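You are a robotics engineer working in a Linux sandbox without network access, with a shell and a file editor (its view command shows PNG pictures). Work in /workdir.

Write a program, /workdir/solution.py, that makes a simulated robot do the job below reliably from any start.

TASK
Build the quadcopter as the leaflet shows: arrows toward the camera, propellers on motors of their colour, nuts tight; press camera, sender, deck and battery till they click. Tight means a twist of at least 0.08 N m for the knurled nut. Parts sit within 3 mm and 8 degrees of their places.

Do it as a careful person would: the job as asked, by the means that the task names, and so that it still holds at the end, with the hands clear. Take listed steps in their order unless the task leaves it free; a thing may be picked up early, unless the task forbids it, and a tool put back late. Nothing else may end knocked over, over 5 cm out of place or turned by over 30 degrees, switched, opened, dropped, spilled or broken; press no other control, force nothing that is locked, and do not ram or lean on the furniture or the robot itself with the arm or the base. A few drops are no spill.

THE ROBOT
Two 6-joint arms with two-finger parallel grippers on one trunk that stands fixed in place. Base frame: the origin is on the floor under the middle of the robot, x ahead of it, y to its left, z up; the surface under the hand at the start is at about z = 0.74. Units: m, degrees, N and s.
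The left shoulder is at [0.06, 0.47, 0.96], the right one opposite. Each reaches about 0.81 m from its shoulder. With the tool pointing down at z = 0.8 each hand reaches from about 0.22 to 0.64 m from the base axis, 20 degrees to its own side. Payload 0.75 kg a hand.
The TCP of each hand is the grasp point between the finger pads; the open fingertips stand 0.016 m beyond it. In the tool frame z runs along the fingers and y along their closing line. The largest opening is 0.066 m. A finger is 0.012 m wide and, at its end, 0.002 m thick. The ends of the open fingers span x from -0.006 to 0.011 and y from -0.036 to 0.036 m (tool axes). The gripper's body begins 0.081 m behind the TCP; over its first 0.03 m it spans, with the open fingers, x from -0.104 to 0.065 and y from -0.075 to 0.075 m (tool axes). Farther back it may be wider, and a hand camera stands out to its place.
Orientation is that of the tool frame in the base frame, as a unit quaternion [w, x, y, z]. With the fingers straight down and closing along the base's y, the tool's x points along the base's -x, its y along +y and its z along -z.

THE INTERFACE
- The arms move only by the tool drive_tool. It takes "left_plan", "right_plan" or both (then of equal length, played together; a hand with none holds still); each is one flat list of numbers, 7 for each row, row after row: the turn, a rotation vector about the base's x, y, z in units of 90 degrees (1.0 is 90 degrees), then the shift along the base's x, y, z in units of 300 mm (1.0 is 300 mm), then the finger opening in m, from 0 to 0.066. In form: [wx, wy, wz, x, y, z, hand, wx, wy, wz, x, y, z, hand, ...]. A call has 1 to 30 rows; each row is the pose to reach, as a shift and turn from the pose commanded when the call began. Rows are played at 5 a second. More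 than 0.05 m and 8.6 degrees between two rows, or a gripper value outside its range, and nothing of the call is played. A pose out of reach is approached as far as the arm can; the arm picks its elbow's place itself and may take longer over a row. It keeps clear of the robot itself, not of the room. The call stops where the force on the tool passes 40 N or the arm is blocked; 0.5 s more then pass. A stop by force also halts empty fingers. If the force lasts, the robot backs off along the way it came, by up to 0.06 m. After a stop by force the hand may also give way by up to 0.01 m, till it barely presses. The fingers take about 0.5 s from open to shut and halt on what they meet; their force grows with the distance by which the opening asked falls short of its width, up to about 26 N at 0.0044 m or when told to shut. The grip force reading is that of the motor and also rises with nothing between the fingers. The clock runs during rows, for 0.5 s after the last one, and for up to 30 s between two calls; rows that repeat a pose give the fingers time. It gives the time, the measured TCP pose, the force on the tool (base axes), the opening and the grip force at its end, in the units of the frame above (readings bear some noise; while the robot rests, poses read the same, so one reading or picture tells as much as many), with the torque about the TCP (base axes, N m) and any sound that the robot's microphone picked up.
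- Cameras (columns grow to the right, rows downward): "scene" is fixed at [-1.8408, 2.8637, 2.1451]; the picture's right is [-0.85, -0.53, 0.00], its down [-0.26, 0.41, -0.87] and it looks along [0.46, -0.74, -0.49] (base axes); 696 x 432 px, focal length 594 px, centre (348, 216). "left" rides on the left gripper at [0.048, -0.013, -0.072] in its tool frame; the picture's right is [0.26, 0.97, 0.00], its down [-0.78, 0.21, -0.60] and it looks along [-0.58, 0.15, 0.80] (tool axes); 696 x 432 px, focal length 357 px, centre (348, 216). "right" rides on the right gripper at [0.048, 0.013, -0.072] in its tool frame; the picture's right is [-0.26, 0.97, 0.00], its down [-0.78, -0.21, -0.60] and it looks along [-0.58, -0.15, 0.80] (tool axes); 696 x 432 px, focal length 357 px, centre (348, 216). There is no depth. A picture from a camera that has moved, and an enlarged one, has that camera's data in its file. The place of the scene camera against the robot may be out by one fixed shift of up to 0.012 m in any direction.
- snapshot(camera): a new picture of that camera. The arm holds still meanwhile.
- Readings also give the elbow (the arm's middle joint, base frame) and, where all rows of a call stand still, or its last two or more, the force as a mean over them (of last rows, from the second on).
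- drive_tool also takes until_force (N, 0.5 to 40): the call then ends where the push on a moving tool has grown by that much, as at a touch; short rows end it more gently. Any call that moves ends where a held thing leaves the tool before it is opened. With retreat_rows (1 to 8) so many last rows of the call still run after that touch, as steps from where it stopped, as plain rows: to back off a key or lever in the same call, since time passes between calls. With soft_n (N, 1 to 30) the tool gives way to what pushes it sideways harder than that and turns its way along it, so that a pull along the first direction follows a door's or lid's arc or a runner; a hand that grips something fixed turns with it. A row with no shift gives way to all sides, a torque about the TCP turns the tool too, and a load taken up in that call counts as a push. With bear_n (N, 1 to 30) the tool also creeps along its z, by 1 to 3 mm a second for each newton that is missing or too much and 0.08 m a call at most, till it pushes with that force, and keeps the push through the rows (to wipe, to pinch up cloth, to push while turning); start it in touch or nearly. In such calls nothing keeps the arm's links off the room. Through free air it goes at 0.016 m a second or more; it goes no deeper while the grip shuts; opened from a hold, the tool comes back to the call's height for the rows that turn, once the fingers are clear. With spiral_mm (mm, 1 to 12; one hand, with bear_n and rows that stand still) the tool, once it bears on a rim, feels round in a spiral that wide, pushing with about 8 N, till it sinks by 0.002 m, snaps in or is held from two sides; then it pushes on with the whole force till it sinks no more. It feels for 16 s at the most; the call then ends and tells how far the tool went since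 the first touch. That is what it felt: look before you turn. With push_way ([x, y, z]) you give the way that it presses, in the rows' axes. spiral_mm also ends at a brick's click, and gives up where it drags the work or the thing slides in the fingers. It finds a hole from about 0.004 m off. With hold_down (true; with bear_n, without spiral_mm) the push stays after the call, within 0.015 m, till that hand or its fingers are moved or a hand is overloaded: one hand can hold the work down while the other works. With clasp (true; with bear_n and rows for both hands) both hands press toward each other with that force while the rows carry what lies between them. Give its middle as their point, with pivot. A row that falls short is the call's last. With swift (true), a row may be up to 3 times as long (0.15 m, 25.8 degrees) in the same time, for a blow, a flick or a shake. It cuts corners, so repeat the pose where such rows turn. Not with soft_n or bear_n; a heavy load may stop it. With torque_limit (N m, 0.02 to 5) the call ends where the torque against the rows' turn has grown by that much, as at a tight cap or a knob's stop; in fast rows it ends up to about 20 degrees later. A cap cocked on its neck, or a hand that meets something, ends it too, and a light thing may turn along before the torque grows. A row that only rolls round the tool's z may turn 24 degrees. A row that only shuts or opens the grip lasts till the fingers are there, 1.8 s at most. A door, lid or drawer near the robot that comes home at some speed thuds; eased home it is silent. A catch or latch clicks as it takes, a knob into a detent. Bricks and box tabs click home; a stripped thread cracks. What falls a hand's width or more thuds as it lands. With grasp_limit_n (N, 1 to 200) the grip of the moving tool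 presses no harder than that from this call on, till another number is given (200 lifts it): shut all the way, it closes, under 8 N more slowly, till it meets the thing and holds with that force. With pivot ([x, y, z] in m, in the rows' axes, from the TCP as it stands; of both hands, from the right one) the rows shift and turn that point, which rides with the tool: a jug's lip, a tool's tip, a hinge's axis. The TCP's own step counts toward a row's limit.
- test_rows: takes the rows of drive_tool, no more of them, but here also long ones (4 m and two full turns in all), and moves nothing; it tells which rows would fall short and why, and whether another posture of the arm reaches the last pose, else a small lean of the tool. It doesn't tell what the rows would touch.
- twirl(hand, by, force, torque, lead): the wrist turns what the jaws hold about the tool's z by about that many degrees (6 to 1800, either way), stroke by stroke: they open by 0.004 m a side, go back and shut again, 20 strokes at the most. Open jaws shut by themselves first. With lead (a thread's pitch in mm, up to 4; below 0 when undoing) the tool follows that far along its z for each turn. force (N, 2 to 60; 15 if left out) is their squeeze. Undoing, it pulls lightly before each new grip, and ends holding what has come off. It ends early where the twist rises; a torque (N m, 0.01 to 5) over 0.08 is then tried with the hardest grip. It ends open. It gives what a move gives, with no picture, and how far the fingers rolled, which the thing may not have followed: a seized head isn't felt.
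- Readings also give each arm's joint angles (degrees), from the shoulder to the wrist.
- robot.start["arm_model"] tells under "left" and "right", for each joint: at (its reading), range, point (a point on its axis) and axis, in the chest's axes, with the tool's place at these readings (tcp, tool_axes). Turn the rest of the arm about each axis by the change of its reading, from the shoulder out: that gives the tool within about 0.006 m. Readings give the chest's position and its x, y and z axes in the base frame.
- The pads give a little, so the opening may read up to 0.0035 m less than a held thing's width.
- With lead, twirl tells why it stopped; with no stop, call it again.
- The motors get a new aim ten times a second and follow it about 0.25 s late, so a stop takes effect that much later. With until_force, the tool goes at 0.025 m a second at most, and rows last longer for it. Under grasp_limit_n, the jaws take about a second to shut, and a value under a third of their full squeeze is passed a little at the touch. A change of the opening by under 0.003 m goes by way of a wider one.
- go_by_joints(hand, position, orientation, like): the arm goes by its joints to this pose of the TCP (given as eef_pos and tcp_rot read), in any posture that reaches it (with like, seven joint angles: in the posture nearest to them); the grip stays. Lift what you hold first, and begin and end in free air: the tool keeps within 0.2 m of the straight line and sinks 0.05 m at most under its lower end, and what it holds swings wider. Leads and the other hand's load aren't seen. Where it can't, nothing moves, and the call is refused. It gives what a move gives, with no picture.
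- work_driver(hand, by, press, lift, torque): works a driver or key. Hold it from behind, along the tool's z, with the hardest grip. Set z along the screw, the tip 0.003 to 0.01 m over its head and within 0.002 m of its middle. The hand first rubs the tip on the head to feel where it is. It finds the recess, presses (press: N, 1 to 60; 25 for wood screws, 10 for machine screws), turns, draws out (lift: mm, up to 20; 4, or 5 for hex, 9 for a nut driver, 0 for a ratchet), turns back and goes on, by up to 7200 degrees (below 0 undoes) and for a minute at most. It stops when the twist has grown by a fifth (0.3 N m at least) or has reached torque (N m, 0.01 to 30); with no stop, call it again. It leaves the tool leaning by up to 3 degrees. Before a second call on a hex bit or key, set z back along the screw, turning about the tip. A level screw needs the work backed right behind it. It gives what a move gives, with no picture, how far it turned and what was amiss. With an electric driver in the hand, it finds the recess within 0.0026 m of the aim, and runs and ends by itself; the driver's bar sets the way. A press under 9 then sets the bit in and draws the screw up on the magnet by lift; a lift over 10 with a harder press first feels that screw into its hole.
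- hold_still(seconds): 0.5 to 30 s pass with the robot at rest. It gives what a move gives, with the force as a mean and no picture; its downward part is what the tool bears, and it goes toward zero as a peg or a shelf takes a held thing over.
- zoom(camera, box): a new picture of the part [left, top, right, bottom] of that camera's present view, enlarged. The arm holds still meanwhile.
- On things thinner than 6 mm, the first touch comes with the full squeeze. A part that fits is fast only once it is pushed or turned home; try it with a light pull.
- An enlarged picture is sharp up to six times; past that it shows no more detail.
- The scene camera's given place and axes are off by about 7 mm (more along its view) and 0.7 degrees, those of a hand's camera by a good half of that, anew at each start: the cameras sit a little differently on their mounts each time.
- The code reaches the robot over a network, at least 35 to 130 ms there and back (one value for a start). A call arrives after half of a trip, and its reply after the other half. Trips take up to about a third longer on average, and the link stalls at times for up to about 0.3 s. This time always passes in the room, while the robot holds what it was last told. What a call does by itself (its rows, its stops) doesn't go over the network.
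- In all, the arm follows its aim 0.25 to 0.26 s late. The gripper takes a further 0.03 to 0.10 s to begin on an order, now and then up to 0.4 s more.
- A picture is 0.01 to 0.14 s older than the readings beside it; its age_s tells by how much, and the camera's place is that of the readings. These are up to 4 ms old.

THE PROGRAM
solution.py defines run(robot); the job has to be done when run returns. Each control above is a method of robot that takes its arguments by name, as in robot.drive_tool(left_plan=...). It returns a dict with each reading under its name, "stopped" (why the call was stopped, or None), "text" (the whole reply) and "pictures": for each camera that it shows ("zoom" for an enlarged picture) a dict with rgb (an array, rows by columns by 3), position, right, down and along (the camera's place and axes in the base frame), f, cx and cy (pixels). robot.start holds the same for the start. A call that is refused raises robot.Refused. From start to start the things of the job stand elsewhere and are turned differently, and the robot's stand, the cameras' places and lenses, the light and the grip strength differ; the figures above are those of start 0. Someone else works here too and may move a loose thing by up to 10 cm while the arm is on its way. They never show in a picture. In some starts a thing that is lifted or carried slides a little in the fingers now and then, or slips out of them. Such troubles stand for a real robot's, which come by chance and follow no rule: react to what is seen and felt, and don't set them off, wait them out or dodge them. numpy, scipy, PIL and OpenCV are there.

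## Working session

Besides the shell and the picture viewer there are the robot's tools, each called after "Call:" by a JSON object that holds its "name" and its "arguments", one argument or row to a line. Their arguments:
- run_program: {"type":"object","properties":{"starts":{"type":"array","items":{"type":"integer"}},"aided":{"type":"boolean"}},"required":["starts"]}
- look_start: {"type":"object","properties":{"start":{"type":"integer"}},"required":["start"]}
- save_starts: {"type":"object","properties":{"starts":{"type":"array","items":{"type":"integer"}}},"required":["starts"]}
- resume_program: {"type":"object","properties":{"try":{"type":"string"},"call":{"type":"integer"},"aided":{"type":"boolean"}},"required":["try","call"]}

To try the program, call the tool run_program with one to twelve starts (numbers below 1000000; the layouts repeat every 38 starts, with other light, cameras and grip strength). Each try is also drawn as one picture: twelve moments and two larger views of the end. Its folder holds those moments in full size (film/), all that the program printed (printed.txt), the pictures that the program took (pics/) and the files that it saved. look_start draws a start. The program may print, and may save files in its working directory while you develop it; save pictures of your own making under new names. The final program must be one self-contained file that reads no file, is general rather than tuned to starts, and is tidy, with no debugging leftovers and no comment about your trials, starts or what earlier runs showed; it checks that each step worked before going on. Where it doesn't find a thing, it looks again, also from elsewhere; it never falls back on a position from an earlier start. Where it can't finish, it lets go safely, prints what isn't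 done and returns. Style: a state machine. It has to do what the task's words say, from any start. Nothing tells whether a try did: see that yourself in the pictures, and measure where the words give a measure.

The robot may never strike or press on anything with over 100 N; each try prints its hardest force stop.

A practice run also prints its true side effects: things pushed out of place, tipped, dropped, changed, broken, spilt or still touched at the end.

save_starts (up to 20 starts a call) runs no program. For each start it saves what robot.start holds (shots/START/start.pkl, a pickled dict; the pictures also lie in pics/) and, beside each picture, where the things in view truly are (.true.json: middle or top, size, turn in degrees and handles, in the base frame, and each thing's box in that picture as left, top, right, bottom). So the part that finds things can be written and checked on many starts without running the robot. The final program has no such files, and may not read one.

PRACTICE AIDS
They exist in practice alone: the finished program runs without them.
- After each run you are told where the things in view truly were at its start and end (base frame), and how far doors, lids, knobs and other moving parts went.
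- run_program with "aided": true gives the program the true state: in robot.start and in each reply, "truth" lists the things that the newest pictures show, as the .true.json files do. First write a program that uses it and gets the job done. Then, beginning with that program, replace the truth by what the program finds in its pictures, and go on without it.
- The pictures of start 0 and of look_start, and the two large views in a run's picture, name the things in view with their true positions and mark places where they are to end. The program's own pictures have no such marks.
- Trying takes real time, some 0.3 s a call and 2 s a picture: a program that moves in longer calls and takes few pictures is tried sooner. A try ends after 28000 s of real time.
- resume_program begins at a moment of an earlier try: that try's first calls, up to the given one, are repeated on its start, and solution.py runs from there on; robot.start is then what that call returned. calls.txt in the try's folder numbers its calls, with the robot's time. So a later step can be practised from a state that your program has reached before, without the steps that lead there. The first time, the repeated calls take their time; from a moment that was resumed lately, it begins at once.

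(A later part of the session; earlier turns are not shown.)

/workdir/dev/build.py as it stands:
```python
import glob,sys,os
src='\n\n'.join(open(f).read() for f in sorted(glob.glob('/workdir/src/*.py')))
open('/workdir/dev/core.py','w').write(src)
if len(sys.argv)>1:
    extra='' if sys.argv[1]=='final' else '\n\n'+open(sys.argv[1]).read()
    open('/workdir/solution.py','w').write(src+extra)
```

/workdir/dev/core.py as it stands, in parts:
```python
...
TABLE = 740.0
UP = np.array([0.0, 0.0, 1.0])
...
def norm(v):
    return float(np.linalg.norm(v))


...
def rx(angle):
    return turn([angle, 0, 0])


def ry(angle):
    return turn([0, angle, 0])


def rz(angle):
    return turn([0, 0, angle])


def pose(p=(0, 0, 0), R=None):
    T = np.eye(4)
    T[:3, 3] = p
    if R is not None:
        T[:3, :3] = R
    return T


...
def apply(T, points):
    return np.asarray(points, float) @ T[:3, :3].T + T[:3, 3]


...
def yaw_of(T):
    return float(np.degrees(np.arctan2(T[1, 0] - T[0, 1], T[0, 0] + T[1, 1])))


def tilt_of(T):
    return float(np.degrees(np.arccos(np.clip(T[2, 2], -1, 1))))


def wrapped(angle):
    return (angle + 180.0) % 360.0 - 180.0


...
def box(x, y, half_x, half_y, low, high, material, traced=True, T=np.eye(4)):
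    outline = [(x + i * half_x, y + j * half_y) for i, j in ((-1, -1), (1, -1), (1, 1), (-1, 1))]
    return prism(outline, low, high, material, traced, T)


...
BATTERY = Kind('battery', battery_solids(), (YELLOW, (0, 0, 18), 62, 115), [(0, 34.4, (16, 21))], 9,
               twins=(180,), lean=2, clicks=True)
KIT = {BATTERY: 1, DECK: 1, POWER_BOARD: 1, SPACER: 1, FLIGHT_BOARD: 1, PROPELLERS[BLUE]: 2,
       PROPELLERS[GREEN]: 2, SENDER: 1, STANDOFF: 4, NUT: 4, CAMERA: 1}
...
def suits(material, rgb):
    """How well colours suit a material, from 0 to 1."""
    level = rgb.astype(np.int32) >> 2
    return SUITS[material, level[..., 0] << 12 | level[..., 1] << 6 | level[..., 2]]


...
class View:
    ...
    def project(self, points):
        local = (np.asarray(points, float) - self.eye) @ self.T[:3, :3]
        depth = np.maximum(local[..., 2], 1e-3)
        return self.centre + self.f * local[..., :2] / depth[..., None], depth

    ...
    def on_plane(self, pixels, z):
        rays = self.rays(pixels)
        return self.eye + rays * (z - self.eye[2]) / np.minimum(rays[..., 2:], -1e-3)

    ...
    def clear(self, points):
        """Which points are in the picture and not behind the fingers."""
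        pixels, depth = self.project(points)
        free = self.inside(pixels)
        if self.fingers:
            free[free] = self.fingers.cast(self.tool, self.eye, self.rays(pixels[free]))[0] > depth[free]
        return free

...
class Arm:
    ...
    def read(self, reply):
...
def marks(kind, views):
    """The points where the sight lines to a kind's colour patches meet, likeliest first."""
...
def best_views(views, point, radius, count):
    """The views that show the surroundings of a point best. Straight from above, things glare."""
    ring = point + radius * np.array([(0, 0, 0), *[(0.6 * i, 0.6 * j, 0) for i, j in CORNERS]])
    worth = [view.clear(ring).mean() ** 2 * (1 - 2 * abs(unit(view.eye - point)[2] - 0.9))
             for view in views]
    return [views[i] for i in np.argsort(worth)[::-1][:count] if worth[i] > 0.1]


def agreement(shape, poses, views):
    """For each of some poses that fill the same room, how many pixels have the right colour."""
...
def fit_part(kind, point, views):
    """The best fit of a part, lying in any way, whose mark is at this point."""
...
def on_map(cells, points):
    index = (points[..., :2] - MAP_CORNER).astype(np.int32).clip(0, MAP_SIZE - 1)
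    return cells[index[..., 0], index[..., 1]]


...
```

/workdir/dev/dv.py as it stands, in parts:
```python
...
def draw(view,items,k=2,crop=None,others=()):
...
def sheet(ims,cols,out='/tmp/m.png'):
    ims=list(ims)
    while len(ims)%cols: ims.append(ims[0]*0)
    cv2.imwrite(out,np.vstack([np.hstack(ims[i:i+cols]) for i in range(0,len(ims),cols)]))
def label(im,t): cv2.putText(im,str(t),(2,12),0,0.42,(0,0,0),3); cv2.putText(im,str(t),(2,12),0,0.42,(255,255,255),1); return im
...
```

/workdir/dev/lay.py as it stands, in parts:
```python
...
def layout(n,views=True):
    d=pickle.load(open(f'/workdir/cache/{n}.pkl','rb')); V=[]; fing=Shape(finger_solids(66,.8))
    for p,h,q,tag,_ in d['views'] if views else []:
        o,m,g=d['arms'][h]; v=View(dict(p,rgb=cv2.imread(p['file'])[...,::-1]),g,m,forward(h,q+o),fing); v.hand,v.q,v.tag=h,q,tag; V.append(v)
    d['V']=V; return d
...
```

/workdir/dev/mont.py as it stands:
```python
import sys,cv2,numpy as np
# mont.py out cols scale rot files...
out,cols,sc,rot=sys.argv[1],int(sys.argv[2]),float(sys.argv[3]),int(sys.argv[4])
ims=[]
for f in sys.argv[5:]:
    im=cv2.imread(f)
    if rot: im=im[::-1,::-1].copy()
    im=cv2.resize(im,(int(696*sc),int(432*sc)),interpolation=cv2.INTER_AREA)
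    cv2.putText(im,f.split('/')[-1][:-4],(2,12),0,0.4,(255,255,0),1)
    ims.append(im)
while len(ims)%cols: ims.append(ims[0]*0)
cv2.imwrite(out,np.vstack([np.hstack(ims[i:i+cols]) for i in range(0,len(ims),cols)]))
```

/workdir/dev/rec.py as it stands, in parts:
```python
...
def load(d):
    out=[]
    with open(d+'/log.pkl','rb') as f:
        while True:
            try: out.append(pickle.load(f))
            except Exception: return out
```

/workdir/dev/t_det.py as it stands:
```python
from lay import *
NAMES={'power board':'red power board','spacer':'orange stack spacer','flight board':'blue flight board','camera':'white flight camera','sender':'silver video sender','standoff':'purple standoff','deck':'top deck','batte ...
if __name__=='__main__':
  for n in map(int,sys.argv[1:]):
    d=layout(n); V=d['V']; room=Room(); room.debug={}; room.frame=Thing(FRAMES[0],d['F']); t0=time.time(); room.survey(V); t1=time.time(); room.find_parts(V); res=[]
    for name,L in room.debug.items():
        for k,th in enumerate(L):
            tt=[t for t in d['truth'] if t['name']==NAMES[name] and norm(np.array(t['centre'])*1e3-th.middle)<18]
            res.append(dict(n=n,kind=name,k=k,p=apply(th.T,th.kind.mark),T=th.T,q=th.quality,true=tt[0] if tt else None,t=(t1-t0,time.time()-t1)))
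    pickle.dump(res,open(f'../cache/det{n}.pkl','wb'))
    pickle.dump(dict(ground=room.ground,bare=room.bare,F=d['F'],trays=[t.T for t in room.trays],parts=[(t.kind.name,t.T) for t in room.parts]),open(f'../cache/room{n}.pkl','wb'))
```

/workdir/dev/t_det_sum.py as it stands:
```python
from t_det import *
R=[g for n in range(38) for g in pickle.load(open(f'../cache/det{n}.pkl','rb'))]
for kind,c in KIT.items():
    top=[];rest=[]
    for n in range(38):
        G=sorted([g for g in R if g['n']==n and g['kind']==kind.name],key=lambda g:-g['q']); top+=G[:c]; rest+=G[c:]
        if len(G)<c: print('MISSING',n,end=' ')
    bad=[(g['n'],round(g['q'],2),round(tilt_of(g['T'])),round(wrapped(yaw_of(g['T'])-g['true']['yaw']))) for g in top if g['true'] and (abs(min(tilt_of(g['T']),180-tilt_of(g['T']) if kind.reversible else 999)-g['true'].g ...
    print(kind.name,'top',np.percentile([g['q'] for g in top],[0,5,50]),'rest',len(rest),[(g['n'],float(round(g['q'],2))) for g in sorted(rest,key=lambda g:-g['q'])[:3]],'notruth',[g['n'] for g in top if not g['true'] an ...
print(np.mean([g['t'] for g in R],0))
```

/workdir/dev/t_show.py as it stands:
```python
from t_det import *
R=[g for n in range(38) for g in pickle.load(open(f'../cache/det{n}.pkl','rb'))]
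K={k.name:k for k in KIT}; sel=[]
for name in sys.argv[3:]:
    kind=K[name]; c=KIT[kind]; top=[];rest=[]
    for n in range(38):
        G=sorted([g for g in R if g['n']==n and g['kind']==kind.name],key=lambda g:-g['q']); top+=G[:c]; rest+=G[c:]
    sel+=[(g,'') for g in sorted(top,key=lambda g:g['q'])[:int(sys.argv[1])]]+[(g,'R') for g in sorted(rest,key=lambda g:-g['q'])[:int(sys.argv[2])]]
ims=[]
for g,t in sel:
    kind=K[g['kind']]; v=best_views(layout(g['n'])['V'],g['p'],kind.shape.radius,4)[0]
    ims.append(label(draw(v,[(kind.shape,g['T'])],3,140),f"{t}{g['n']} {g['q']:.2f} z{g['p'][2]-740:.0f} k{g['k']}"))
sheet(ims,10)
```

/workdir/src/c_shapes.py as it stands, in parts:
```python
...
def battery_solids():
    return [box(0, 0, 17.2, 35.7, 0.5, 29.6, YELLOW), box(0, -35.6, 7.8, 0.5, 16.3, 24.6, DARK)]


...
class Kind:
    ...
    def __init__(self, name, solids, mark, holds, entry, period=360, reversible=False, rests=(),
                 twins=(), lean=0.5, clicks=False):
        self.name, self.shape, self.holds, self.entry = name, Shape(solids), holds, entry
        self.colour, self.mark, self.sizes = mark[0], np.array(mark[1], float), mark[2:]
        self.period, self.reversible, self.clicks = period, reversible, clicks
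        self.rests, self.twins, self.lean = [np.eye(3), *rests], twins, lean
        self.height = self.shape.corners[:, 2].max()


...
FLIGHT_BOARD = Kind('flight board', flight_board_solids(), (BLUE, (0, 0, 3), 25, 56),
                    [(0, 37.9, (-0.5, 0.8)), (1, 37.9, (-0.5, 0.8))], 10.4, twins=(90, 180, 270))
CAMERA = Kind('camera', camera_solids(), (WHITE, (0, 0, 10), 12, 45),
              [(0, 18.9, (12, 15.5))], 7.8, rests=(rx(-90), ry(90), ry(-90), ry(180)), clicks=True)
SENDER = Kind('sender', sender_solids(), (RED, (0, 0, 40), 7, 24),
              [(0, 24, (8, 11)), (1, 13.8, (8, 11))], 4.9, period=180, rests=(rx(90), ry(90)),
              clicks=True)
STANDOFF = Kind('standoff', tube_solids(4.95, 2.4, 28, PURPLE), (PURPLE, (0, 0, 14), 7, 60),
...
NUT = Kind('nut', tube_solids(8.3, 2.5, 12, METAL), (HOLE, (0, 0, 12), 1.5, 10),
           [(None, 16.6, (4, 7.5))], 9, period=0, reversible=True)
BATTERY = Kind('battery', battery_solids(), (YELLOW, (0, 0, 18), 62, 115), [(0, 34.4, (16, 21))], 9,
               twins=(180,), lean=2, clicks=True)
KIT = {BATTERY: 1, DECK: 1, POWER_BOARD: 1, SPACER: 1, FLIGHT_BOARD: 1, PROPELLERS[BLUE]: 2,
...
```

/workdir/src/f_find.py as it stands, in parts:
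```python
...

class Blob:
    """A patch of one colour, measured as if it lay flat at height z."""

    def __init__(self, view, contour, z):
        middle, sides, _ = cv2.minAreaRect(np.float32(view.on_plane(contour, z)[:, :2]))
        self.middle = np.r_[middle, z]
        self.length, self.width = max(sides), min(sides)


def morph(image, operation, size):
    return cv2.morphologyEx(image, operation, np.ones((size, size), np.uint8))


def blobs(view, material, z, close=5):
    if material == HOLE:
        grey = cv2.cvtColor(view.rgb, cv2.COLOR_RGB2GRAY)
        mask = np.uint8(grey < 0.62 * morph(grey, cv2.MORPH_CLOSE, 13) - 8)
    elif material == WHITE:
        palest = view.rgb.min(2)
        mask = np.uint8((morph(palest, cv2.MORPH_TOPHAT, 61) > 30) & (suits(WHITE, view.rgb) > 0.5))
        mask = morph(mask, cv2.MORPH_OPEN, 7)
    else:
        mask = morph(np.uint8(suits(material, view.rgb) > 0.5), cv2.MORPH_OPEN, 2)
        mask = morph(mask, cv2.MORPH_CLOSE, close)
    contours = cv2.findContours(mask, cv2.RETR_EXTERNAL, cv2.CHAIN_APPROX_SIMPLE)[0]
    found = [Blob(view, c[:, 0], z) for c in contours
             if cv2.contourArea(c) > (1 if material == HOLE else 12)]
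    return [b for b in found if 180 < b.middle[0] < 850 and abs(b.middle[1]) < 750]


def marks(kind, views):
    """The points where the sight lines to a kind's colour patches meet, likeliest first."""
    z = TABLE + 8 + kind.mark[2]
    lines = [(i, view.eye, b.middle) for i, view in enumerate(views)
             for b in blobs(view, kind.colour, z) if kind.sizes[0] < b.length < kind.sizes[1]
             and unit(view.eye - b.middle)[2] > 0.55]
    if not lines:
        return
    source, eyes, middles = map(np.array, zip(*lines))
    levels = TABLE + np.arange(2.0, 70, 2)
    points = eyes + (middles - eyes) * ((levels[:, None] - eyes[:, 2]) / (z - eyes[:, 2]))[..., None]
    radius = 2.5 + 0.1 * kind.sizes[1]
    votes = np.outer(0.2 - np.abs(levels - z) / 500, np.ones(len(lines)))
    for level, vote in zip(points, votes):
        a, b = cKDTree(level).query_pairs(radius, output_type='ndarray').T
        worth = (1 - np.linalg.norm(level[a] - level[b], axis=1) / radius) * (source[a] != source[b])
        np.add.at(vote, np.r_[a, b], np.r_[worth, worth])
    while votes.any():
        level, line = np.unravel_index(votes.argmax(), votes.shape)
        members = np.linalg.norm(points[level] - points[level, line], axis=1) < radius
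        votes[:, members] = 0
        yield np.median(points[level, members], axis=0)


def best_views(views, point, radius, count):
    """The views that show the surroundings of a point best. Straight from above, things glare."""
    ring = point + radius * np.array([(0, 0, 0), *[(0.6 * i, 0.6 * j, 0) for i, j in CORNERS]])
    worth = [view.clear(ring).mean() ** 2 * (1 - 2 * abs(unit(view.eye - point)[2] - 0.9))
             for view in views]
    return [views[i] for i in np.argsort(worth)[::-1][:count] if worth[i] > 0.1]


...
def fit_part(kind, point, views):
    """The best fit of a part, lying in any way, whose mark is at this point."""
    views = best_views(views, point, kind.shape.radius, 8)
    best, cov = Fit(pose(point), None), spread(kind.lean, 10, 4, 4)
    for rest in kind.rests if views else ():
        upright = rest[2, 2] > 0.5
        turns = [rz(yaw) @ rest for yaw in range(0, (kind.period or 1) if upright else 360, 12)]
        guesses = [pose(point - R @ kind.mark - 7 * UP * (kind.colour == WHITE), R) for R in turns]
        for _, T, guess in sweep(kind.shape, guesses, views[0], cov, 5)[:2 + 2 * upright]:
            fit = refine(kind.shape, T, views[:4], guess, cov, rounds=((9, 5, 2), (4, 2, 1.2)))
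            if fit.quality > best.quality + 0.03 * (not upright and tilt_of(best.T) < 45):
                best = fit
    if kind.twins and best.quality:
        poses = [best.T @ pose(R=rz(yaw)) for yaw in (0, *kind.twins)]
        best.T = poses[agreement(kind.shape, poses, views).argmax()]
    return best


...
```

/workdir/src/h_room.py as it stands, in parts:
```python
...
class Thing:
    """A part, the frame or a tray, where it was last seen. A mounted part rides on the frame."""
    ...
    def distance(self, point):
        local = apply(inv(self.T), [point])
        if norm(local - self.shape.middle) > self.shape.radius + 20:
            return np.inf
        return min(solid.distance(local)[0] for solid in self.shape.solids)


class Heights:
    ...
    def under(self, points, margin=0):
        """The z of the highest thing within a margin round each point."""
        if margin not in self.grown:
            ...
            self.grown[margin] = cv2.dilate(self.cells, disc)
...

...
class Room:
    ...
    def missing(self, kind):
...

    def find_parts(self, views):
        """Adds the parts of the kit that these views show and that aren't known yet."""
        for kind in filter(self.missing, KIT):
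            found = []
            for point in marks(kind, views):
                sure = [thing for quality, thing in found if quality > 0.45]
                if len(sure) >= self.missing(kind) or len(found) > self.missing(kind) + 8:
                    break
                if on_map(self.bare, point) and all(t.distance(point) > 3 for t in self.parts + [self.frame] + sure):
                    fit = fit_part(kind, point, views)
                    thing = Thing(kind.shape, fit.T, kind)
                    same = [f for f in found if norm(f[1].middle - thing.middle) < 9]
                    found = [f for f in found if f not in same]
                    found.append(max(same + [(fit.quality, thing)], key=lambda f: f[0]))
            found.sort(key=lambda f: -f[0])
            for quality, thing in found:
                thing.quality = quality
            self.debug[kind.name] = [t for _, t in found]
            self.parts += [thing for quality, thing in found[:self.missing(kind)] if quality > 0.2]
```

View /tmp/m.png

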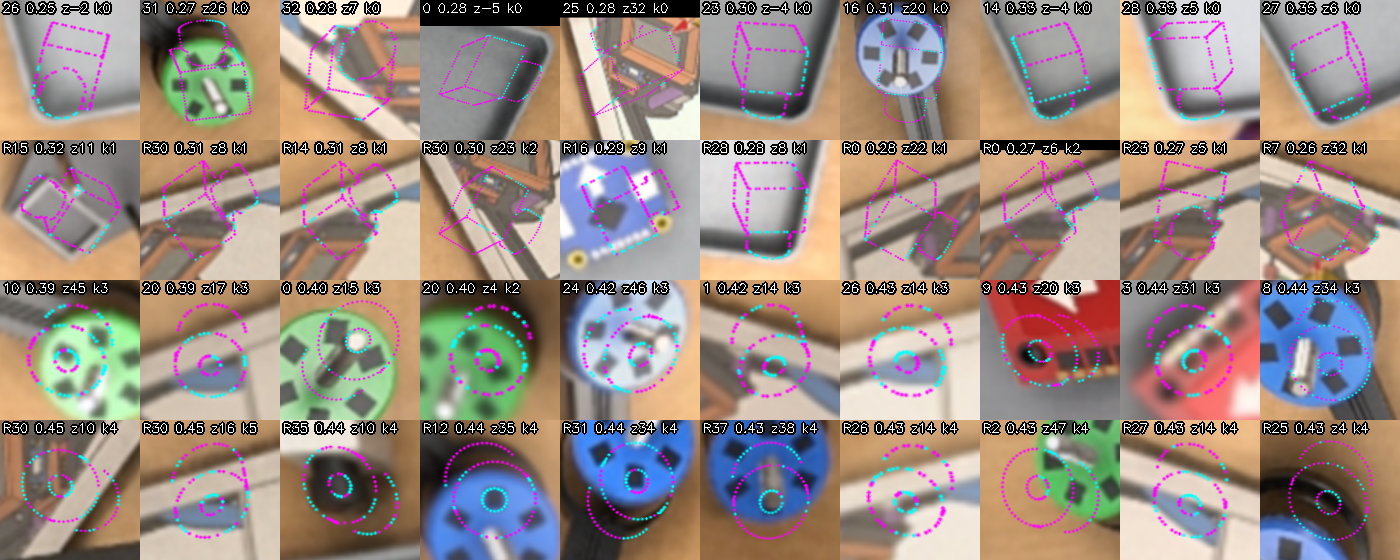

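```bash
cd /workdir/dev && cat > t_miss.py <<'E'
from t_det import *
K={k.name:k for k in KIT}; ims=[]
for n in range(38):
    R=pickle.load(open(f'../cache/det{n}.pkl','rb')); d=layout(n,False); V=None; rm=pickle.load(open(f'../cache/room{n}.pkl','rb'))
    for name in sys.argv[1:]:
        for t in d['truth']:
            c=np.array(t['centre'])*1e3
            if t['name']==NAMES[name] and not any(nm==name and norm(apply(T,K[name].shape.middle)-c)<18 for nm,T in rm['parts']):
                V=V or layout(n)['V']; B=best_views(V,c,15,8)
                M=list(marks(K[name],V)); r=[i for i,m in enumerate(M) if norm((m-c)[:2])<16]
                if not B: print(n,name,'no view',c); continue
                v=B[0]; p=v.project(c)[0]; im=cv2.resize(cv2.getRectSubPix(v.rgb[...,::-1].copy(),(70,70),tuple(map(float,p))),None,fx=2,fy=2,interpolation=cv2.INTER_CUBIC)
                ims.append(label(im,f'{n} v{len(B)} b{on_map(rm["bare"],c)} r{r[:2]}'))
sheet(ims,10)
E
python t_miss.py camera nut
```

```text
(no output)
```

View /tmp/m.png

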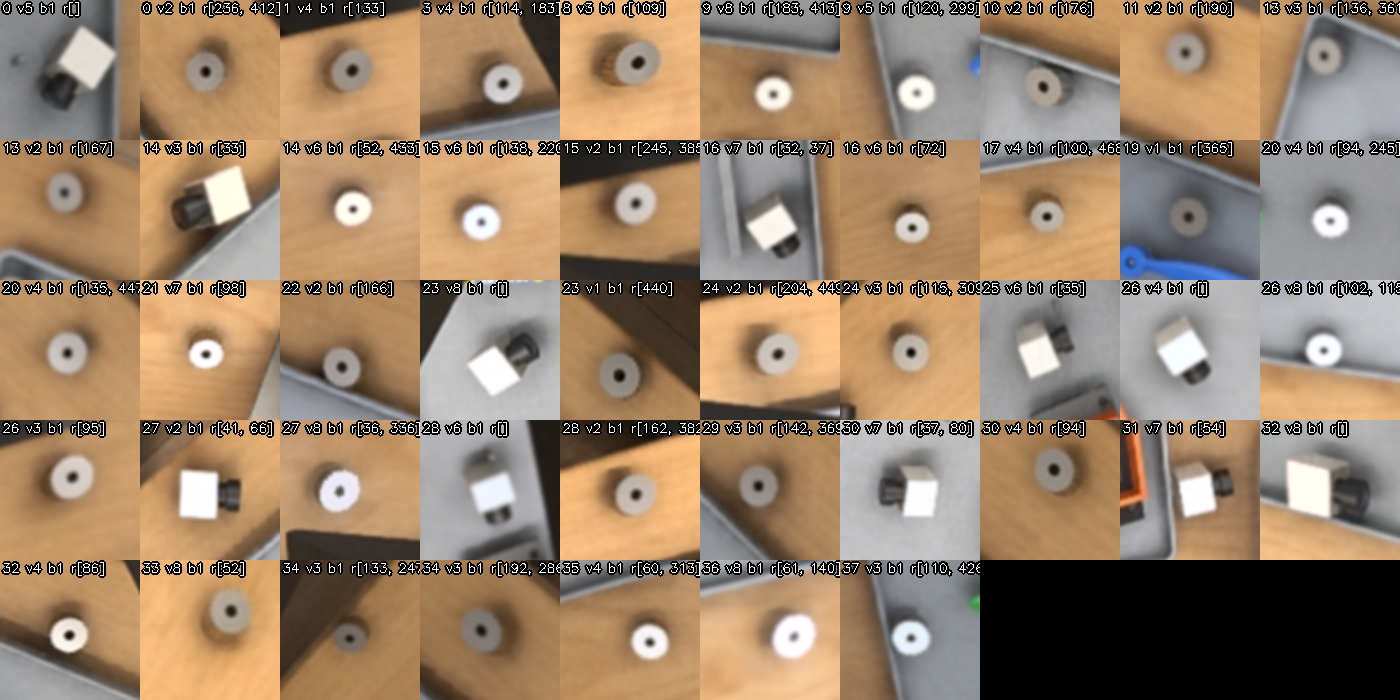

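```bash
cd /workdir/dev && python - <<'E'
s=open('../src/f_find.py').read()
a=s.index('class Blob:'); b=s.index('def marks(')
s=s[:a]+'''class Blob:
    """A patch of one colour, measured as if it lay flat at height z."""

    def __init__(self, outline, z):
        middle, sides, _ = cv2.minAreaRect(np.float32(outline[:, :2]))
        self.middle = np.r_[middle, z]
        self.length, self.width = max(sides), min(sides)


def morph(image, operation, size):
    return cv2.morphologyEx(image, operation, np.ones((size, size), np.uint8))


def outlines(mask):
    contours = cv2.findContours(np.uint8(mask), cv2.RETR_EXTERNAL, cv2.CHAIN_APPROX_SIMPLE)[0]
    return [contour[:, 0] for contour in contours]


def ring(inner, outer):
    radius = np.hypot(*np.mgrid[-int(outer):int(outer) + 1, -int(outer):int(outer) + 1])
    return np.uint8((radius >= inner) & (radius <= outer))


def ring_mean(image, inner, outer):
    return cv2.filter2D(np.float32(image), -1, ring(inner, outer) / ring(inner, outer).sum())


def spots(view, material, z):
    """Marks without a colour: a hole in an even grey ring, or a white block by a black lens."""
    half = int(1.4 * (view.eye[2] - z))
    corner = view.eye[:2] - half
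    lens = np.array([[view.f, 0, view.centre[0]], [0, view.f, view.centre[1]], [0, 0, 1]])
    plane = lens @ view.T[:3, :3].T @ np.array([[1, 0, -half], [0, 1, -half], [0, 0, z - view.eye[2]]])
    rgb = cv2.warpPerspective(view.rgb, plane, (2 * half,) * 2,
                              flags=cv2.INTER_LINEAR | cv2.WARP_INVERSE_MAP)
    pale = cv2.min(rgb[..., 0], cv2.min(rgb[..., 1], rgb[..., 2]))
    if material == HOLE:
        low, high = cv2.erode(pale, ring(5, 6)), cv2.dilate(pale, ring(5, 6))
        mask = (pale < np.float32(0.8) * low) & (low > np.float32(0.8) * high) & (low > 45)
        mask &= ring_mean(morph(pale, cv2.MORPH_GRADIENT, 3) > 10, 7.8, 8.8) > 0.55
    else:
        low = cv2.erode(pale, ring(0, 5))
        mask = low > 1.15 * ring_mean(pale, 16, 18) + 15
        black = cv2.erode(cv2.blur(rgb[..., 0] - np.uint8(1), (5, 5)), ring(12, 16))
        mask &= black < np.float32(0.42) * low
    return [Blob(outline + corner, z) for outline in outlines(morph(np.uint8(mask), cv2.MORPH_DILATE, 3))]


def blobs(view, material, z, close=5):
    if material in (HOLE, WHITE):
        found = spots(view, material, z)
    else:
        mask = morph(np.uint8(suits(material, view.rgb) > 0.5), cv2.MORPH_OPEN, 2)
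        found = [Blob(view.on_plane(outline, z), z)
                 for outline in outlines(morph(mask, cv2.MORPH_CLOSE, close))
                 if cv2.contourArea(outline) > 12]
    return [b for b in found if 180 < b.middle[0] < 850 and abs(b.middle[1]) < 750]


'''+s[b:]
s=s.replace("    ring = point + radius","    around = point + radius").replace("view.clear(ring)","view.clear(around)")
s=s.replace("pose(point - R @ kind.mark - 7 * UP * (kind.colour == WHITE), R)","pose(point - R @ kind.mark - 9 * UP * (kind.colour == WHITE), R)")
open('../src/f_find.py','w').write(s)
s=open('../src/c_shapes.py').read()
s=s.replace("(WHITE, (0, 0, 10), 12, 45)","(WHITE, (0, 0, 10), 3, 24)")
open('../src/c_shapes.py','w').write(s)
E
python build.py; cat > t_rank.py <<'E'
from t_det import *
for n in map(int,sys.argv[1:]):
    d=layout(n); V=d['V']; rm=pickle.load(open(f'../cache/room{n}.pkl','rb')); out=[]; t0=time.time()
    for k in (NUT,CAMERA):
        M=[m for m in marks(k,V) if on_map(rm['bare'],m)]
        out.append((len(M),[([i for i,m in enumerate(M) if norm(m[:2]-np.array(t['centre'][:2])*1e3)<16]+['X'])[0] for t in d['truth'] if t['name']==NAMES[k.name]]))
    print(n,out,round(time.time()-t0,1),flush=True)
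E
(python t_rank.py $(seq 0 18) >/tmp/a & python t_rank.py $(seq 19 37) >/tmp/b; wait); cat /tmp/a /tmp/b
```

```text
0 [(13, [1, 2, 0, 4]), (222, [0])] 2.8
1 [(19, [1, 2, 0, 4]), (133, [0])] 2.8
2 [(12, [3, 0, 2, 1]), (141, [0])] 2.9
3 [(16, [2, 0, 1, 3]), (150, [0])] 2.6
4 [(14, [3, 2, 1, 0]), (135, [0])] 2.7
5 [(18, [0, 3, 1, 2]), (173, [0])] 2.7
6 [(18, [0, 1, 2, 3]), (205, [0])] 2.7
7 [(21, [1, 3, 0, 2]), (121, [17])] 2.9
8 [(18, [0, 2, 1, 4]), (147, [0])] 3.4
9 [(12, [2, 3, 0, 1]), (161, [0])] 3.5
10 [(12, [1, 0, 2, 3]), (128, [0])] 3.1
11 [(18, [0, 1, 2, 6]), (148, [0])] 3.2
12 [(18, [2, 1, 0, 3]), (120, [0])] 3.2
13 [(18, [0, 1, 3, 4]), (105, [0])] 2.8
14 [(18, [2, 3, 4, 0]), (187, [0])] 3.0
15 [(26, [0, 5, 1, 8]), (147, [0])] 2.7
16 [(12, [0, 3, 1, 2]), (170, [1])] 2.1
17 [(9, [1, 0, 3, 2]), (118, [0])] 2.4
18 [(16, [2, 1, 0, 3]), (118, [0])] 2.1
19 [(14, [1, 0, 12, 3]), (111, [0])] 2.8
20 [(12, [0, 3, 1, 4]), (135, [0])] 2.7
21 [(13, [2, 3, 0, 1]), (120, [0])] 2.9
22 [(11, [2, 0, 3, 1]), (127, [0])] 2.8
23 [(10, [1, 0, 2, 8]), (223, [0])] 3.1
24 [(18, [0, 1, 7, 4]), (168, [0])] 3.6
25 [(13, []), (149, [0])] 3.6
26 [(17, [2, 1, 5, 0]), (110, [0])] 2.8
27 [(11, [2, 0, 1, 3]), (176, [68])] 2.9
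28 [(16, [2, 1, 0, 6]), (240, [1])] 3.0
29 [(19, [1, 2, 0, 5]), (157, [0])] 2.9
30 [(10, [0, 3, 2, 1]), (153, [0])] 3.2
31 [(18, [0, 2, 1, 4]), (140, [0])] 3.0
32 [(15, [2, 3, 4, 0]), (138, [1])] 2.8
33 [(19, [3, 1, 0, 2]), (122, [0])] 3.1
34 [(20, [3, 2, 0, 1]), (169, [1])] 2.8
35 [(20, [2, 0, 1, 3]), (135, [0])] 2.2
36 [(18, [3, 2, 1]), (171, [14])] 2.6
37 [(11, [0, 4, 2, 1]), (152, [7])] 3.2
```

```bash
cd /workdir/dev && python - <<'E'
s=open('../src/f_find.py').read()
a=s.index('        low = cv2.erode(pale, ring(0, 5))'); b=s.index('    return [Blob(outline + corner')
s=s[:a]+'''        low = cv2.erode(pale, ring(0, 5))
        mask = (low > np.float32(1.06) * cv2.dilate(low, ring(16, 18))) & (suits(WHITE, rgb) > 0.5)
        mask &= cv2.erode(cv2.blur(rgb[..., 0], (5, 5)), ring(12, 16)) < np.float32(0.42) * low
'''+s[b:]
open('../src/f_find.py','w').write(s)
E
python build.py; (python t_rank.py $(seq 0 18) >/tmp/a & python t_rank.py $(seq 19 37) >/tmp/b; wait); cat /tmp/a /tmp/b | sed 's/\[(.*), (/(/' | tr '\n' ';'
```

```text
0 (36, [0])] 2.4;1 (24, [0])] 2.3;2 (27, [0])] 2.3;3 (37, [0])] 2.1;4 (28, [0])] 2.2;5 (34, [0])] 2.3;6 (40, [0])] 2.4;7 (25, [4])] 2.4;8 (33, [0])] 2.4;9 (34, [0])] 2.4;10 (28, [0])] 2.2;11 (26, [0])] 2.4;12 (27, [0])] 2.4;13 (34, [0])] 2.3;14 (38, [0])] 2.4;15 (31, [0])] 2.4;16 (29, [0])] 1.5;17 (34, [0])] 1.6;18 (35, [0])] 2.0;19 (32, [0])] 2.4;20 (31, [0])] 2.2;21 (33, [0])] 2.2;22 (33, [0])] 2.1;23 (36, [0])] 2.0;24 (53, [0])] 2.0;25 (35, [0])] 1.8;26 (38, [0])] 1.7;27 (36, [15])] 1.7;28 (35, [0])] 1.7;29 (38, [0])] 1.9;30 (22, [0])] 1.6;31 (36, [0])] 1.6;32 (41, [0])] 1.9;33 (31, [0])] 1.7;34 (24, [0])] 1.6;35 (20, [0])] 1.6;36 (41, [0])] 1.6;37 (32, [3])] 2.7;
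```

```bash
cd /workdir/dev && cat > t_bat.py <<'E'
from t_det import *
ims=[]
for n in (0,2,5,1,3):
    R=pickle.load(open(f'../cache/det{n}.pkl','rb')); g=[g for g in R if g['kind']=='battery'][0]; V=layout(n)['V']; T=g['T']
    if abs(wrapped(yaw_of(T)-g['true']['yaw']))>90: T=T@pose(R=rz(180))
    B=best_views(V,g['p'],40,8); print(n,agreement(BATTERY.shape,[T,T@pose(R=rz(180))],B))
    ims+=[label(draw(v,[(BATTERY.shape,T)],3,170),n) for v in (B*3)[:8]]
sheet(ims,8)
E
python t_bat.py
```

```text
0 [7302.   7333.29]
2 [9826.06 9866.87]
5 [3080.21 3081.41]
1 [6366.72 6354.92]
3 [7564.69 7517.05]
```

View /tmp/m.png

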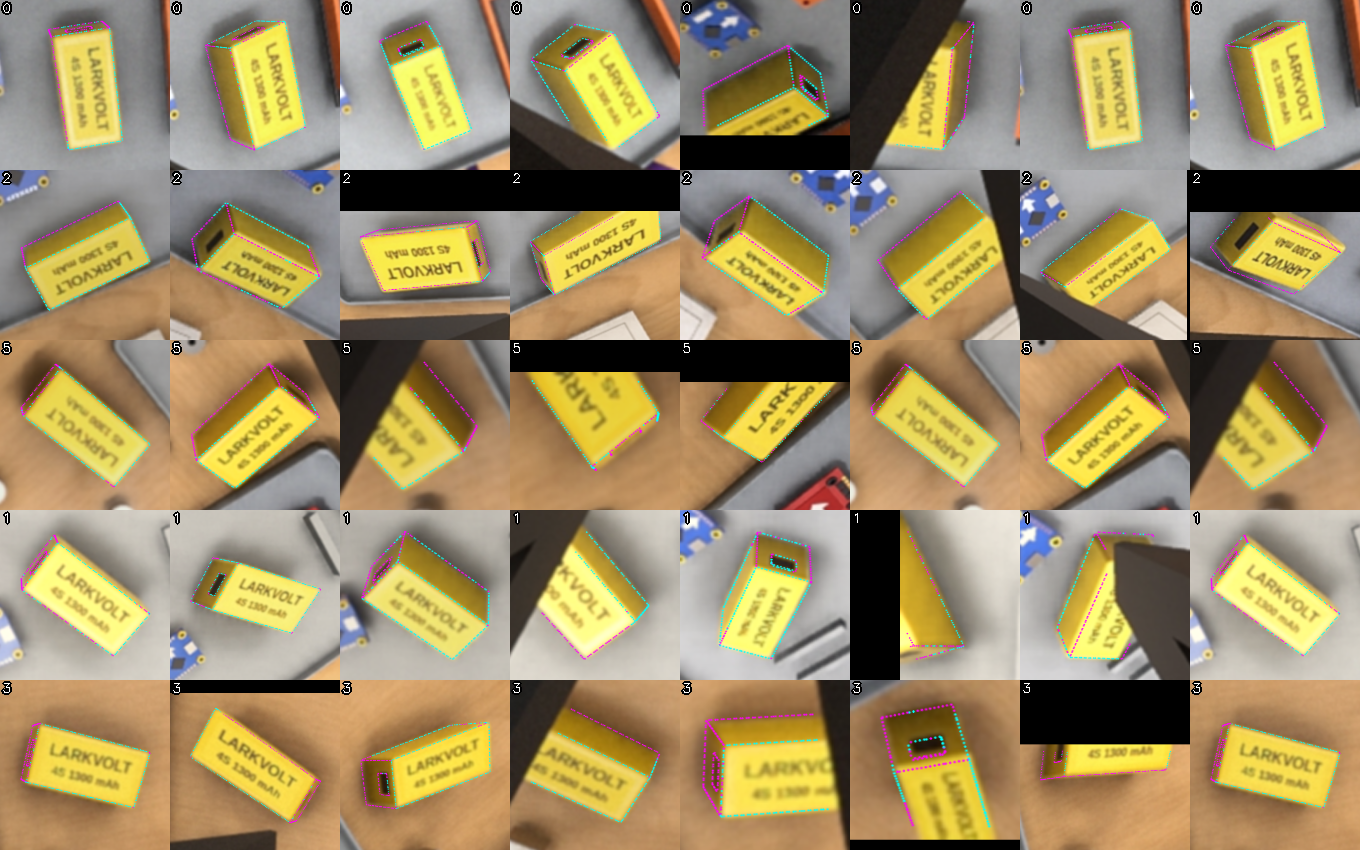

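```bash
cd /workdir && ls runs/00[1-3]*/ | head -60; ls runs/001_start0/pics runs/002_start0/pics | head -60
```

```text
picsls: cannot access 'runs/001_start0/pics': No such file or directory
ls: cannot access 'runs/002_start0/pics': No such file or directory
```

```bash
cd /workdir && ls runs | head -30 | tr '\n' ' '; for d in runs/00[1-6]*; do echo $d; ls $d $d/pics | grep -v json | head -30 | tr '\n' ' '; done; du -sh runs; df -h . | tail -1
```

```text
002_start1 004_start0 005_start0 006_start0 007_start0 007_start23 007_start29 008_start0 008_start1 008_start23 009_start0 009_start1 009_start23 010_start0 010_start1 010_start23 011_start1 012_start0 012_start1 013_start1 013_start23 014_start1 014_start23 014_start29 015_start0 015_start1 016_start0 016_start10 017_start1 017_start11 runs/002_start1
runs/002_start1: pics  runs/002_start1/pics: 000_left.png 000_right.png 000_scene.png runs/004_start0
runs/004_start0: calls.txt film film.png pics printed.txt solution.py  runs/004_start0/pics: 000_left.png 000_right.png 000_scene.png runs/005_start0
runs/005_start0: calls.txt film film.png pics printed.txt solution.py  runs/005_start0/pics: 000_left.png 000_right.png 000_scene.png 003_left.png 004_zoom.png 005_zoom.png 006_zoom.png 007_zoom.png 008_zoom.png 009_zoom.png runs/006_start0
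runs/006_start0: calls.txt film film.png pics printed.txt solution.py  runs/006_start0/pics: 000_left.png 000_right.png 000_scene.png 003_zoom.png 004_zoom.png 005_zoom.png 006_zoom.png 007_zoom.png 008_zoom.png 009_zoom.png 010_zoom.png 011_zoom.png 012_zoom.png 013_zoom.png 015_left.png 018_left.png 019_zoom.png 021_left.png 022_zoom.png 024_left.png 025_zoom.png 1.9G	runs
/dev/vda        252G  3.9G   78G   5% /
```

```bash
cd /workdir && python dev/mont.py /tmp/m.png 3 0.7 0 runs/006_start0/pics/00[3-9]_zoom.png runs/006_start0/pics/01[0-3]_zoom.png
```

```text
(no output)
```

View /tmp/m.png

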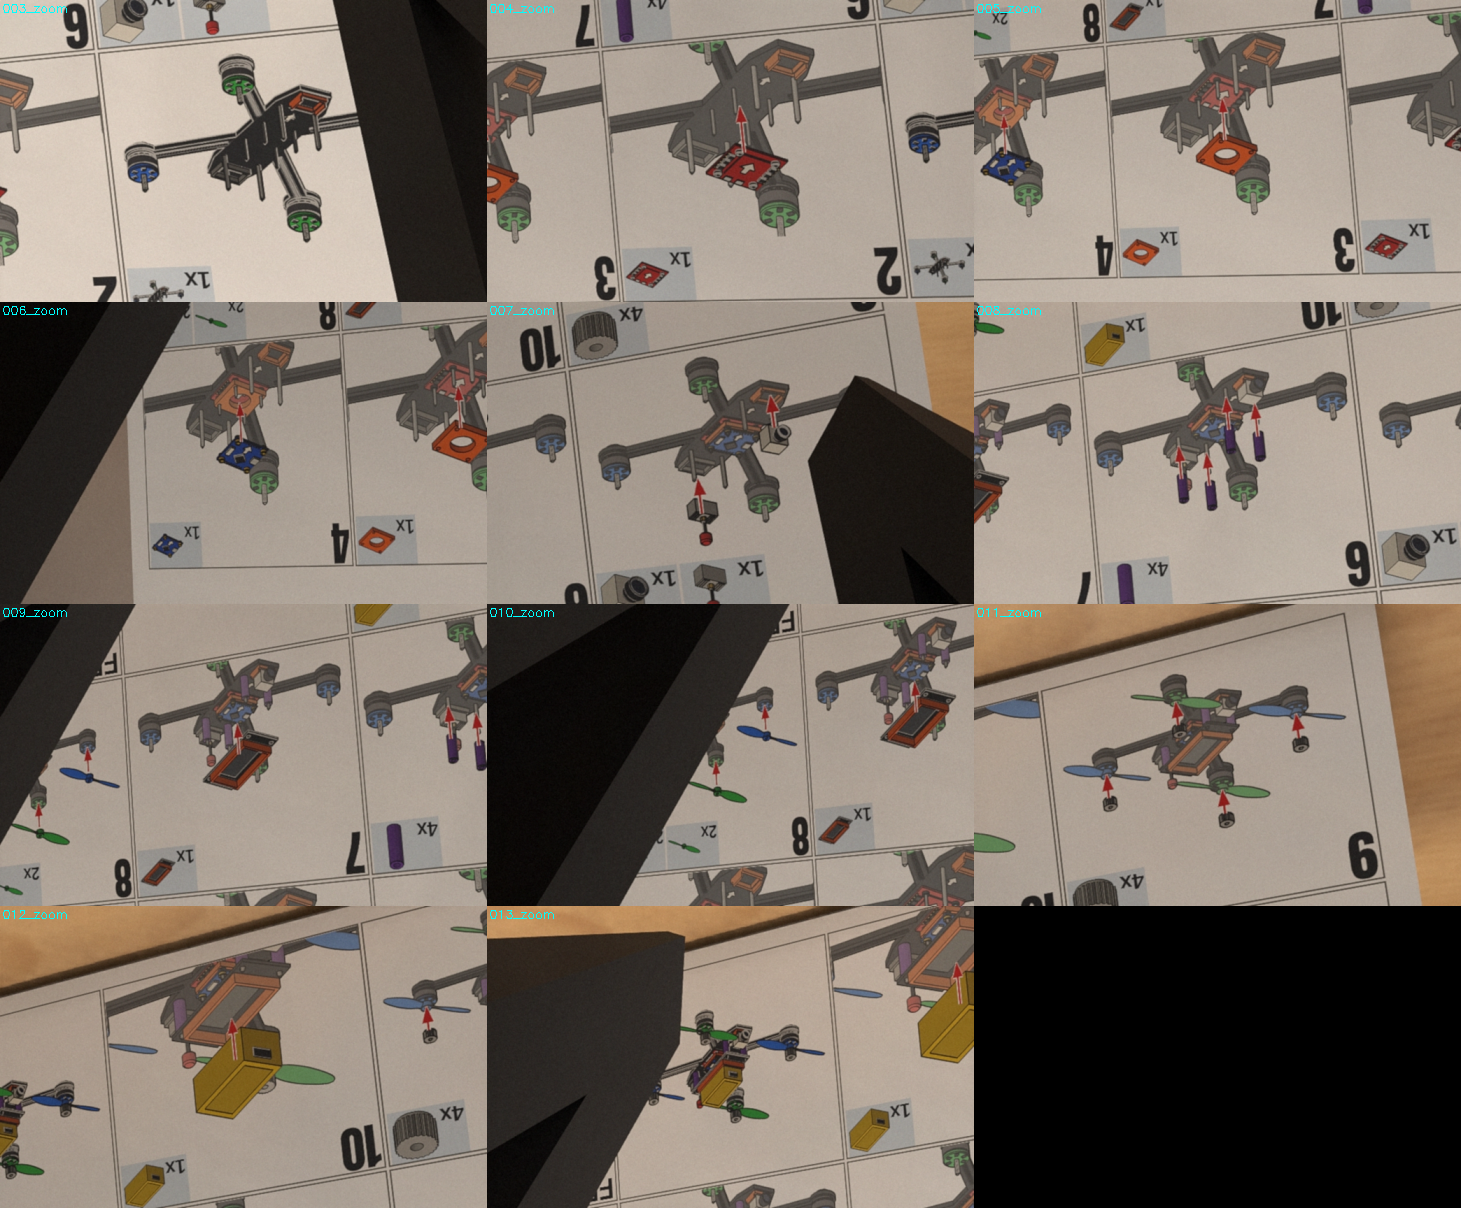

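```bash
cd /workdir/dev && python - <<'E'
s=open('../src/c_shapes.py').read()
s=s.replace("""    return [box(0, 0, 17.2, 35.7, 0.5, 29.6, YELLOW), box(0, -35.6, 7.8, 0.5, 16.3, 24.6, DARK)]""","""    return [box(0, 0, 17.2, 35.7, 0.5, 29.6, YELLOW),
            *[box(0, y, 7.8, 0.5, 16.3, 24.6, DARK) for y in (-35.6, 35.6)]]""")
s=s.replace("twins=(180,), lean=2","period=180, lean=2")
open('../src/c_shapes.py','w').write(s)
s=open('../src/h_room.py').read()
a=s.index('    def find_parts')
s=s[:a]+'''    def find_parts(self, views):
        """Adds the parts of the kit that these views show and that aren't known yet."""
        for kind in filter(self.missing, KIT):
            found, heights, tries = {}, self.heights(), 20
            for point in marks(kind, views):
                sure = [thing for thing, quality in found.items() if quality > kind.quality + 0.15]
                if len(sure) >= self.missing(kind) or not tries:
                    break
                known = self.parts + [self.frame] + sure
                if not on_map(self.bare, point) or any(t.distance(point) < 3 for t in known):
                    continue
                fit, tries = fit_part(kind, point, views), tries - 1
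                thing, corners = Thing(kind.shape, fit.T, kind), apply(fit.T, kind.shape.corners)
                rests = TABLE - 7 < corners[:, 2].min() < heights.under(corners, 8).max() + 9
                same = [t for t in found if norm(t.middle - thing.middle) < 9]
                if rests and all(t.distance(thing.middle) > 2 for t in known) and all(
                        found[t] < fit.quality for t in same):
                    found = {t: quality for t, quality in found.items() if t not in same}
                    found[thing] = fit.quality
            best = sorted(found, key=found.get, reverse=True)
            for t in best: t.quality = found[t]  # DEBUG
            self.debug[kind.name] = best  # DEBUG
            self.parts += [t for t in best[:self.missing(kind)] if found[t] > kind.quality]
'''
open('../src/h_room.py','w').write(s)
s=open('../src/c_shapes.py').read()
s=s.replace("twins=(), lean=0.5, clicks=False):","twins=(), lean=0.5, clicks=False, quality=0.2):").replace("        self.height = self.shape.corners[:, 2].max()","        self.height, self.quality = self.shape.corners[:, 2].max(), quality")
s=s.replace("ry(180)), clicks=True)","ry(180)), clicks=True,\n              quality=0.38)").replace("rests=(rx(90), ry(90)),\n              clicks=True)","rests=(rx(90), ry(90)),\n              clicks=True, quality=0.33)").replace("9, period=0, reversible=True)","9, period=0, reversible=True, quality=0.45)")
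s=s.replace("10.4, twins=(90, 180, 270))","10.4, twins=(90, 180, 270),\n                    quality=0.16)")
open('../src/c_shapes.py','w').write(s)
E
python build.py; (python t_det.py $(seq 0 18) & python t_det.py $(seq 19 37); wait); python t_det_sum.py 2>&1 | cut -c1-400
```

```text
battery top [0.35 0.38 0.57] rest 0 [] notruth [] bad []
deck top [0.28 0.3  0.5 ] rest 2 [(31, 0.35), (8, 0.13)] notruth [] bad []
power board top [0.25 0.28 0.41] rest 2 [(13, 0.09), (15, 0.08)] notruth [] bad []
spacer top [0.24 0.41 0.65] rest 3 [(26, 0.14), (16, 0.13), (8, 0.09)] notruth [] bad []
flight board top [0.21 0.24 0.3 ] rest 40 [(21, 0.11), (31, 0.09), (28, 0.09)] notruth [] bad []
MISSING 1 MISSING 2 MISSING 3 MISSING 4 MISSING 5 MISSING 6 MISSING 7 MISSING 8 MISSING 9 MISSING 11 MISSING 12 MISSING 14 MISSING 17 MISSING 20 MISSING 21 MISSING 22 MISSING 23 MISSING 25 MISSING 27 MISSING 28 MISSING 30 MISSING 31 MISSING 33 MISSING 34 MISSING 36 MISSING 37 blue propeller top [0.49 0.51 0.69] rest 0 [] notruth [] bad []
MISSING 3 MISSING 4 MISSING 6 MISSING 8 MISSING 9 MISSING 11 MISSING 12 MISSING 14 MISSING 15 MISSING 23 MISSING 27 MISSING 28 MISSING 31 MISSING 33 MISSING 34 green propeller top [0.46 0.57 0.7 ] rest 0 [] notruth [] bad []
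sender top [0.46 0.52 0.61] rest 7 [(31, 0.42), (11, 0.22), (31, 0.21)] notruth [] bad []
MISSING 11 standoff top [0.16 0.4  0.58] rest 0 [] notruth [5] bad []
nut top [0.5  0.63 0.77] rest 12 [(9, 0.59), (31, 0.59), (31, 0.53)] notruth [9, 15] bad []
camera top [0.37 0.53 0.66] rest 33 [(27, 0.4), (7, 0.36), (27, 0.31)] notruth [] bad []
[ 1.45 11.55]
```

```bash
cd /workdir/dev && python - <<'E'
s=open('../src/h_room.py').read()
s=s.replace("rests = TABLE - 7 < corners[:, 2].min() < heights.under(corners, 8).max() + 9","rests = TABLE - 10 < corners[:, 2].min() < heights.under(corners, 8).max() + 17")
open('../src/h_room.py','w').write(s)
E
python build.py; (python t_det.py $(seq 0 18) & python t_det.py $(seq 19 37); wait); python t_det_sum.py 2>&1 | cut -c1-400; python - <<'E'
import sys; sys.path.insert(0,'.')
from t_det import *
for n,k in((9,'nut'),(15,'nut'),(31,'nut'),(31,'deck'),(31,'sender'),(27,'camera'),(7,'camera'),(5,'standoff')):
    print(n,k,[(g['T'][:3,3].round().tolist(),round(float(g['q']),2),round(tilt_of(g['T']))) for g in pickle.load(open(f'../cache/det{n}.pkl','rb')) if g['kind']==k]); print('    T',[[round(1e3*x) for x in t['centre']] for t in layout(n,False)['truth'] if t['name']==NAMES[k]])
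E
python t_show.py 5 5 camera nut standoff
```

```text
battery top [0.35 0.38 0.57] rest 0 [] notruth [] bad []
deck top [0.28 0.3  0.5 ] rest 2 [(31, 0.35), (8, 0.13)] notruth [] bad []
power board top [0.25 0.28 0.41] rest 4 [(4, 0.11), (18, 0.1), (13, 0.09)] notruth [] bad []
spacer top [0.24 0.41 0.65] rest 3 [(26, 0.14), (16, 0.13), (8, 0.09)] notruth [] bad []
flight board top [0.21 0.24 0.3 ] rest 58 [(21, 0.11), (25, 0.1), (17, 0.1)] notruth [] bad []
blue propeller top [0.46 0.51 0.69] rest 0 [] notruth [] bad []
green propeller top [0.43 0.51 0.67] rest 0 [] notruth [] bad []
sender top [0.46 0.52 0.61] rest 9 [(31, 0.42), (31, 0.26), (11, 0.22)] notruth [] bad []
standoff top [0.23 0.4  0.58] rest 1 [(5, 0.16)] notruth [] bad []
nut top [0.46 0.63 0.77] rest 8 [(31, 0.53), (9, 0.46), (15, 0.45)] notruth [] bad []
camera top [0.37 0.53 0.66] rest 39 [(27, 0.4), (7, 0.36), (27, 0.31)] notruth [] bad []
[ 1.29 10.34]
9 nut [([698.0, -321.0, 740.0], 0.81, 0), ([687.0, -255.0, 741.0], 0.79, 0), ([430.0, -469.0, 744.0], 0.7, 0), ([379.0, -280.0, 745.0], 0.59, 0), ([374.0, -277.0, 754.0], 0.46, 0)]
    T [[688, -323, 746], [678, -258, 746], [370, -283, 750], [420, -470, 750]]
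15 nut [([262.0, -321.0, 743.0], 0.72, 0), ([322.0, -223.0, 744.0], 0.66, 0), ([676.0, -419.0, 743.0], 0.62, 0), ([274.0, -106.0, 740.0], 0.46, 0), ([536.0, 20.0, 767.0], 0.45, 0), ([526.0, 18.0, 775.0], 0.41, 0), ([345.0, -80.0, 782.0], 0.24, 0)]
    T [[323, -223, 750], [677, -413, 746], [272, -107, 746], [264, -320, 746]]
31 nut [([599.0, -33.0, 739.0], 0.8, 0), ([634.0, -76.0, 737.0], 0.8, 0), ([606.0, -454.0, 743.0], 0.66, 0), ([536.0, -225.0, 745.0], 0.59, 0), ([538.0, -59.0, 734.0], 0.53, 0)]
    T [[625, -79, 746], [529, -227, 750], [591, -36, 746], [597, -456, 750]]
31 deck [([534.0, 333.0, 746.0], 0.38, 13), ([527.0, 330.0, 753.0], 0.35, 15)]
    T [[528, 330, 756]]
31 sender [([410.0, 390.0, 743.0], 0.46, 90), ([405.0, 391.0, 752.0], 0.42, 90), ([605.0, 125.0, 744.0], 0.26, 90), ([769.0, -262.0, 794.0], 0.21, 90)]
    T [[402, 408, 747]]
27 camera [([271.0, 160.0, 740.0], 0.7, 0), ([661.0, -358.0, 755.0], 0.4, 0), ([571.0, -347.0, 734.0], 0.31, 0), ([659.0, -199.0, 771.0], 0.29, 0), ([501.0, 213.0, 746.0], 0.29, 90), ([338.0, 80.0, 749.0], 0.16, 0), ([345.0, 85.0, 773.0], 0.15, 0), ([561.0, 314.0, 745.0], 0.12, 0)]
    T [[273, 165, 750]]
7 camera [([380.0, 429.0, 738.0], 0.69, 0), ([625.0, -196.0, 751.0], 0.36, 0), ([550.0, 125.0, 741.0], 0.29, 90), ([550.0, -246.0, 735.0], 0.24, 0), ([606.0, 77.0, 756.0], 0.18, 0)]
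    T [[375, 436, 750]]
5 standoff [([524.0, 384.0, 746.0], 0.65, 0), ([325.0, 453.0, 746.0], 0.57, 0), ([596.0, 231.0, 747.0], 0.44, 1), ([282.0, 402.0, 750.0], 0.42, 0), ([592.0, 210.0, 763.0], 0.16, 0)]
    T [[521, 386, 758], [320, 454, 758], [596, 233, 758], [278, 405, 754]]
```

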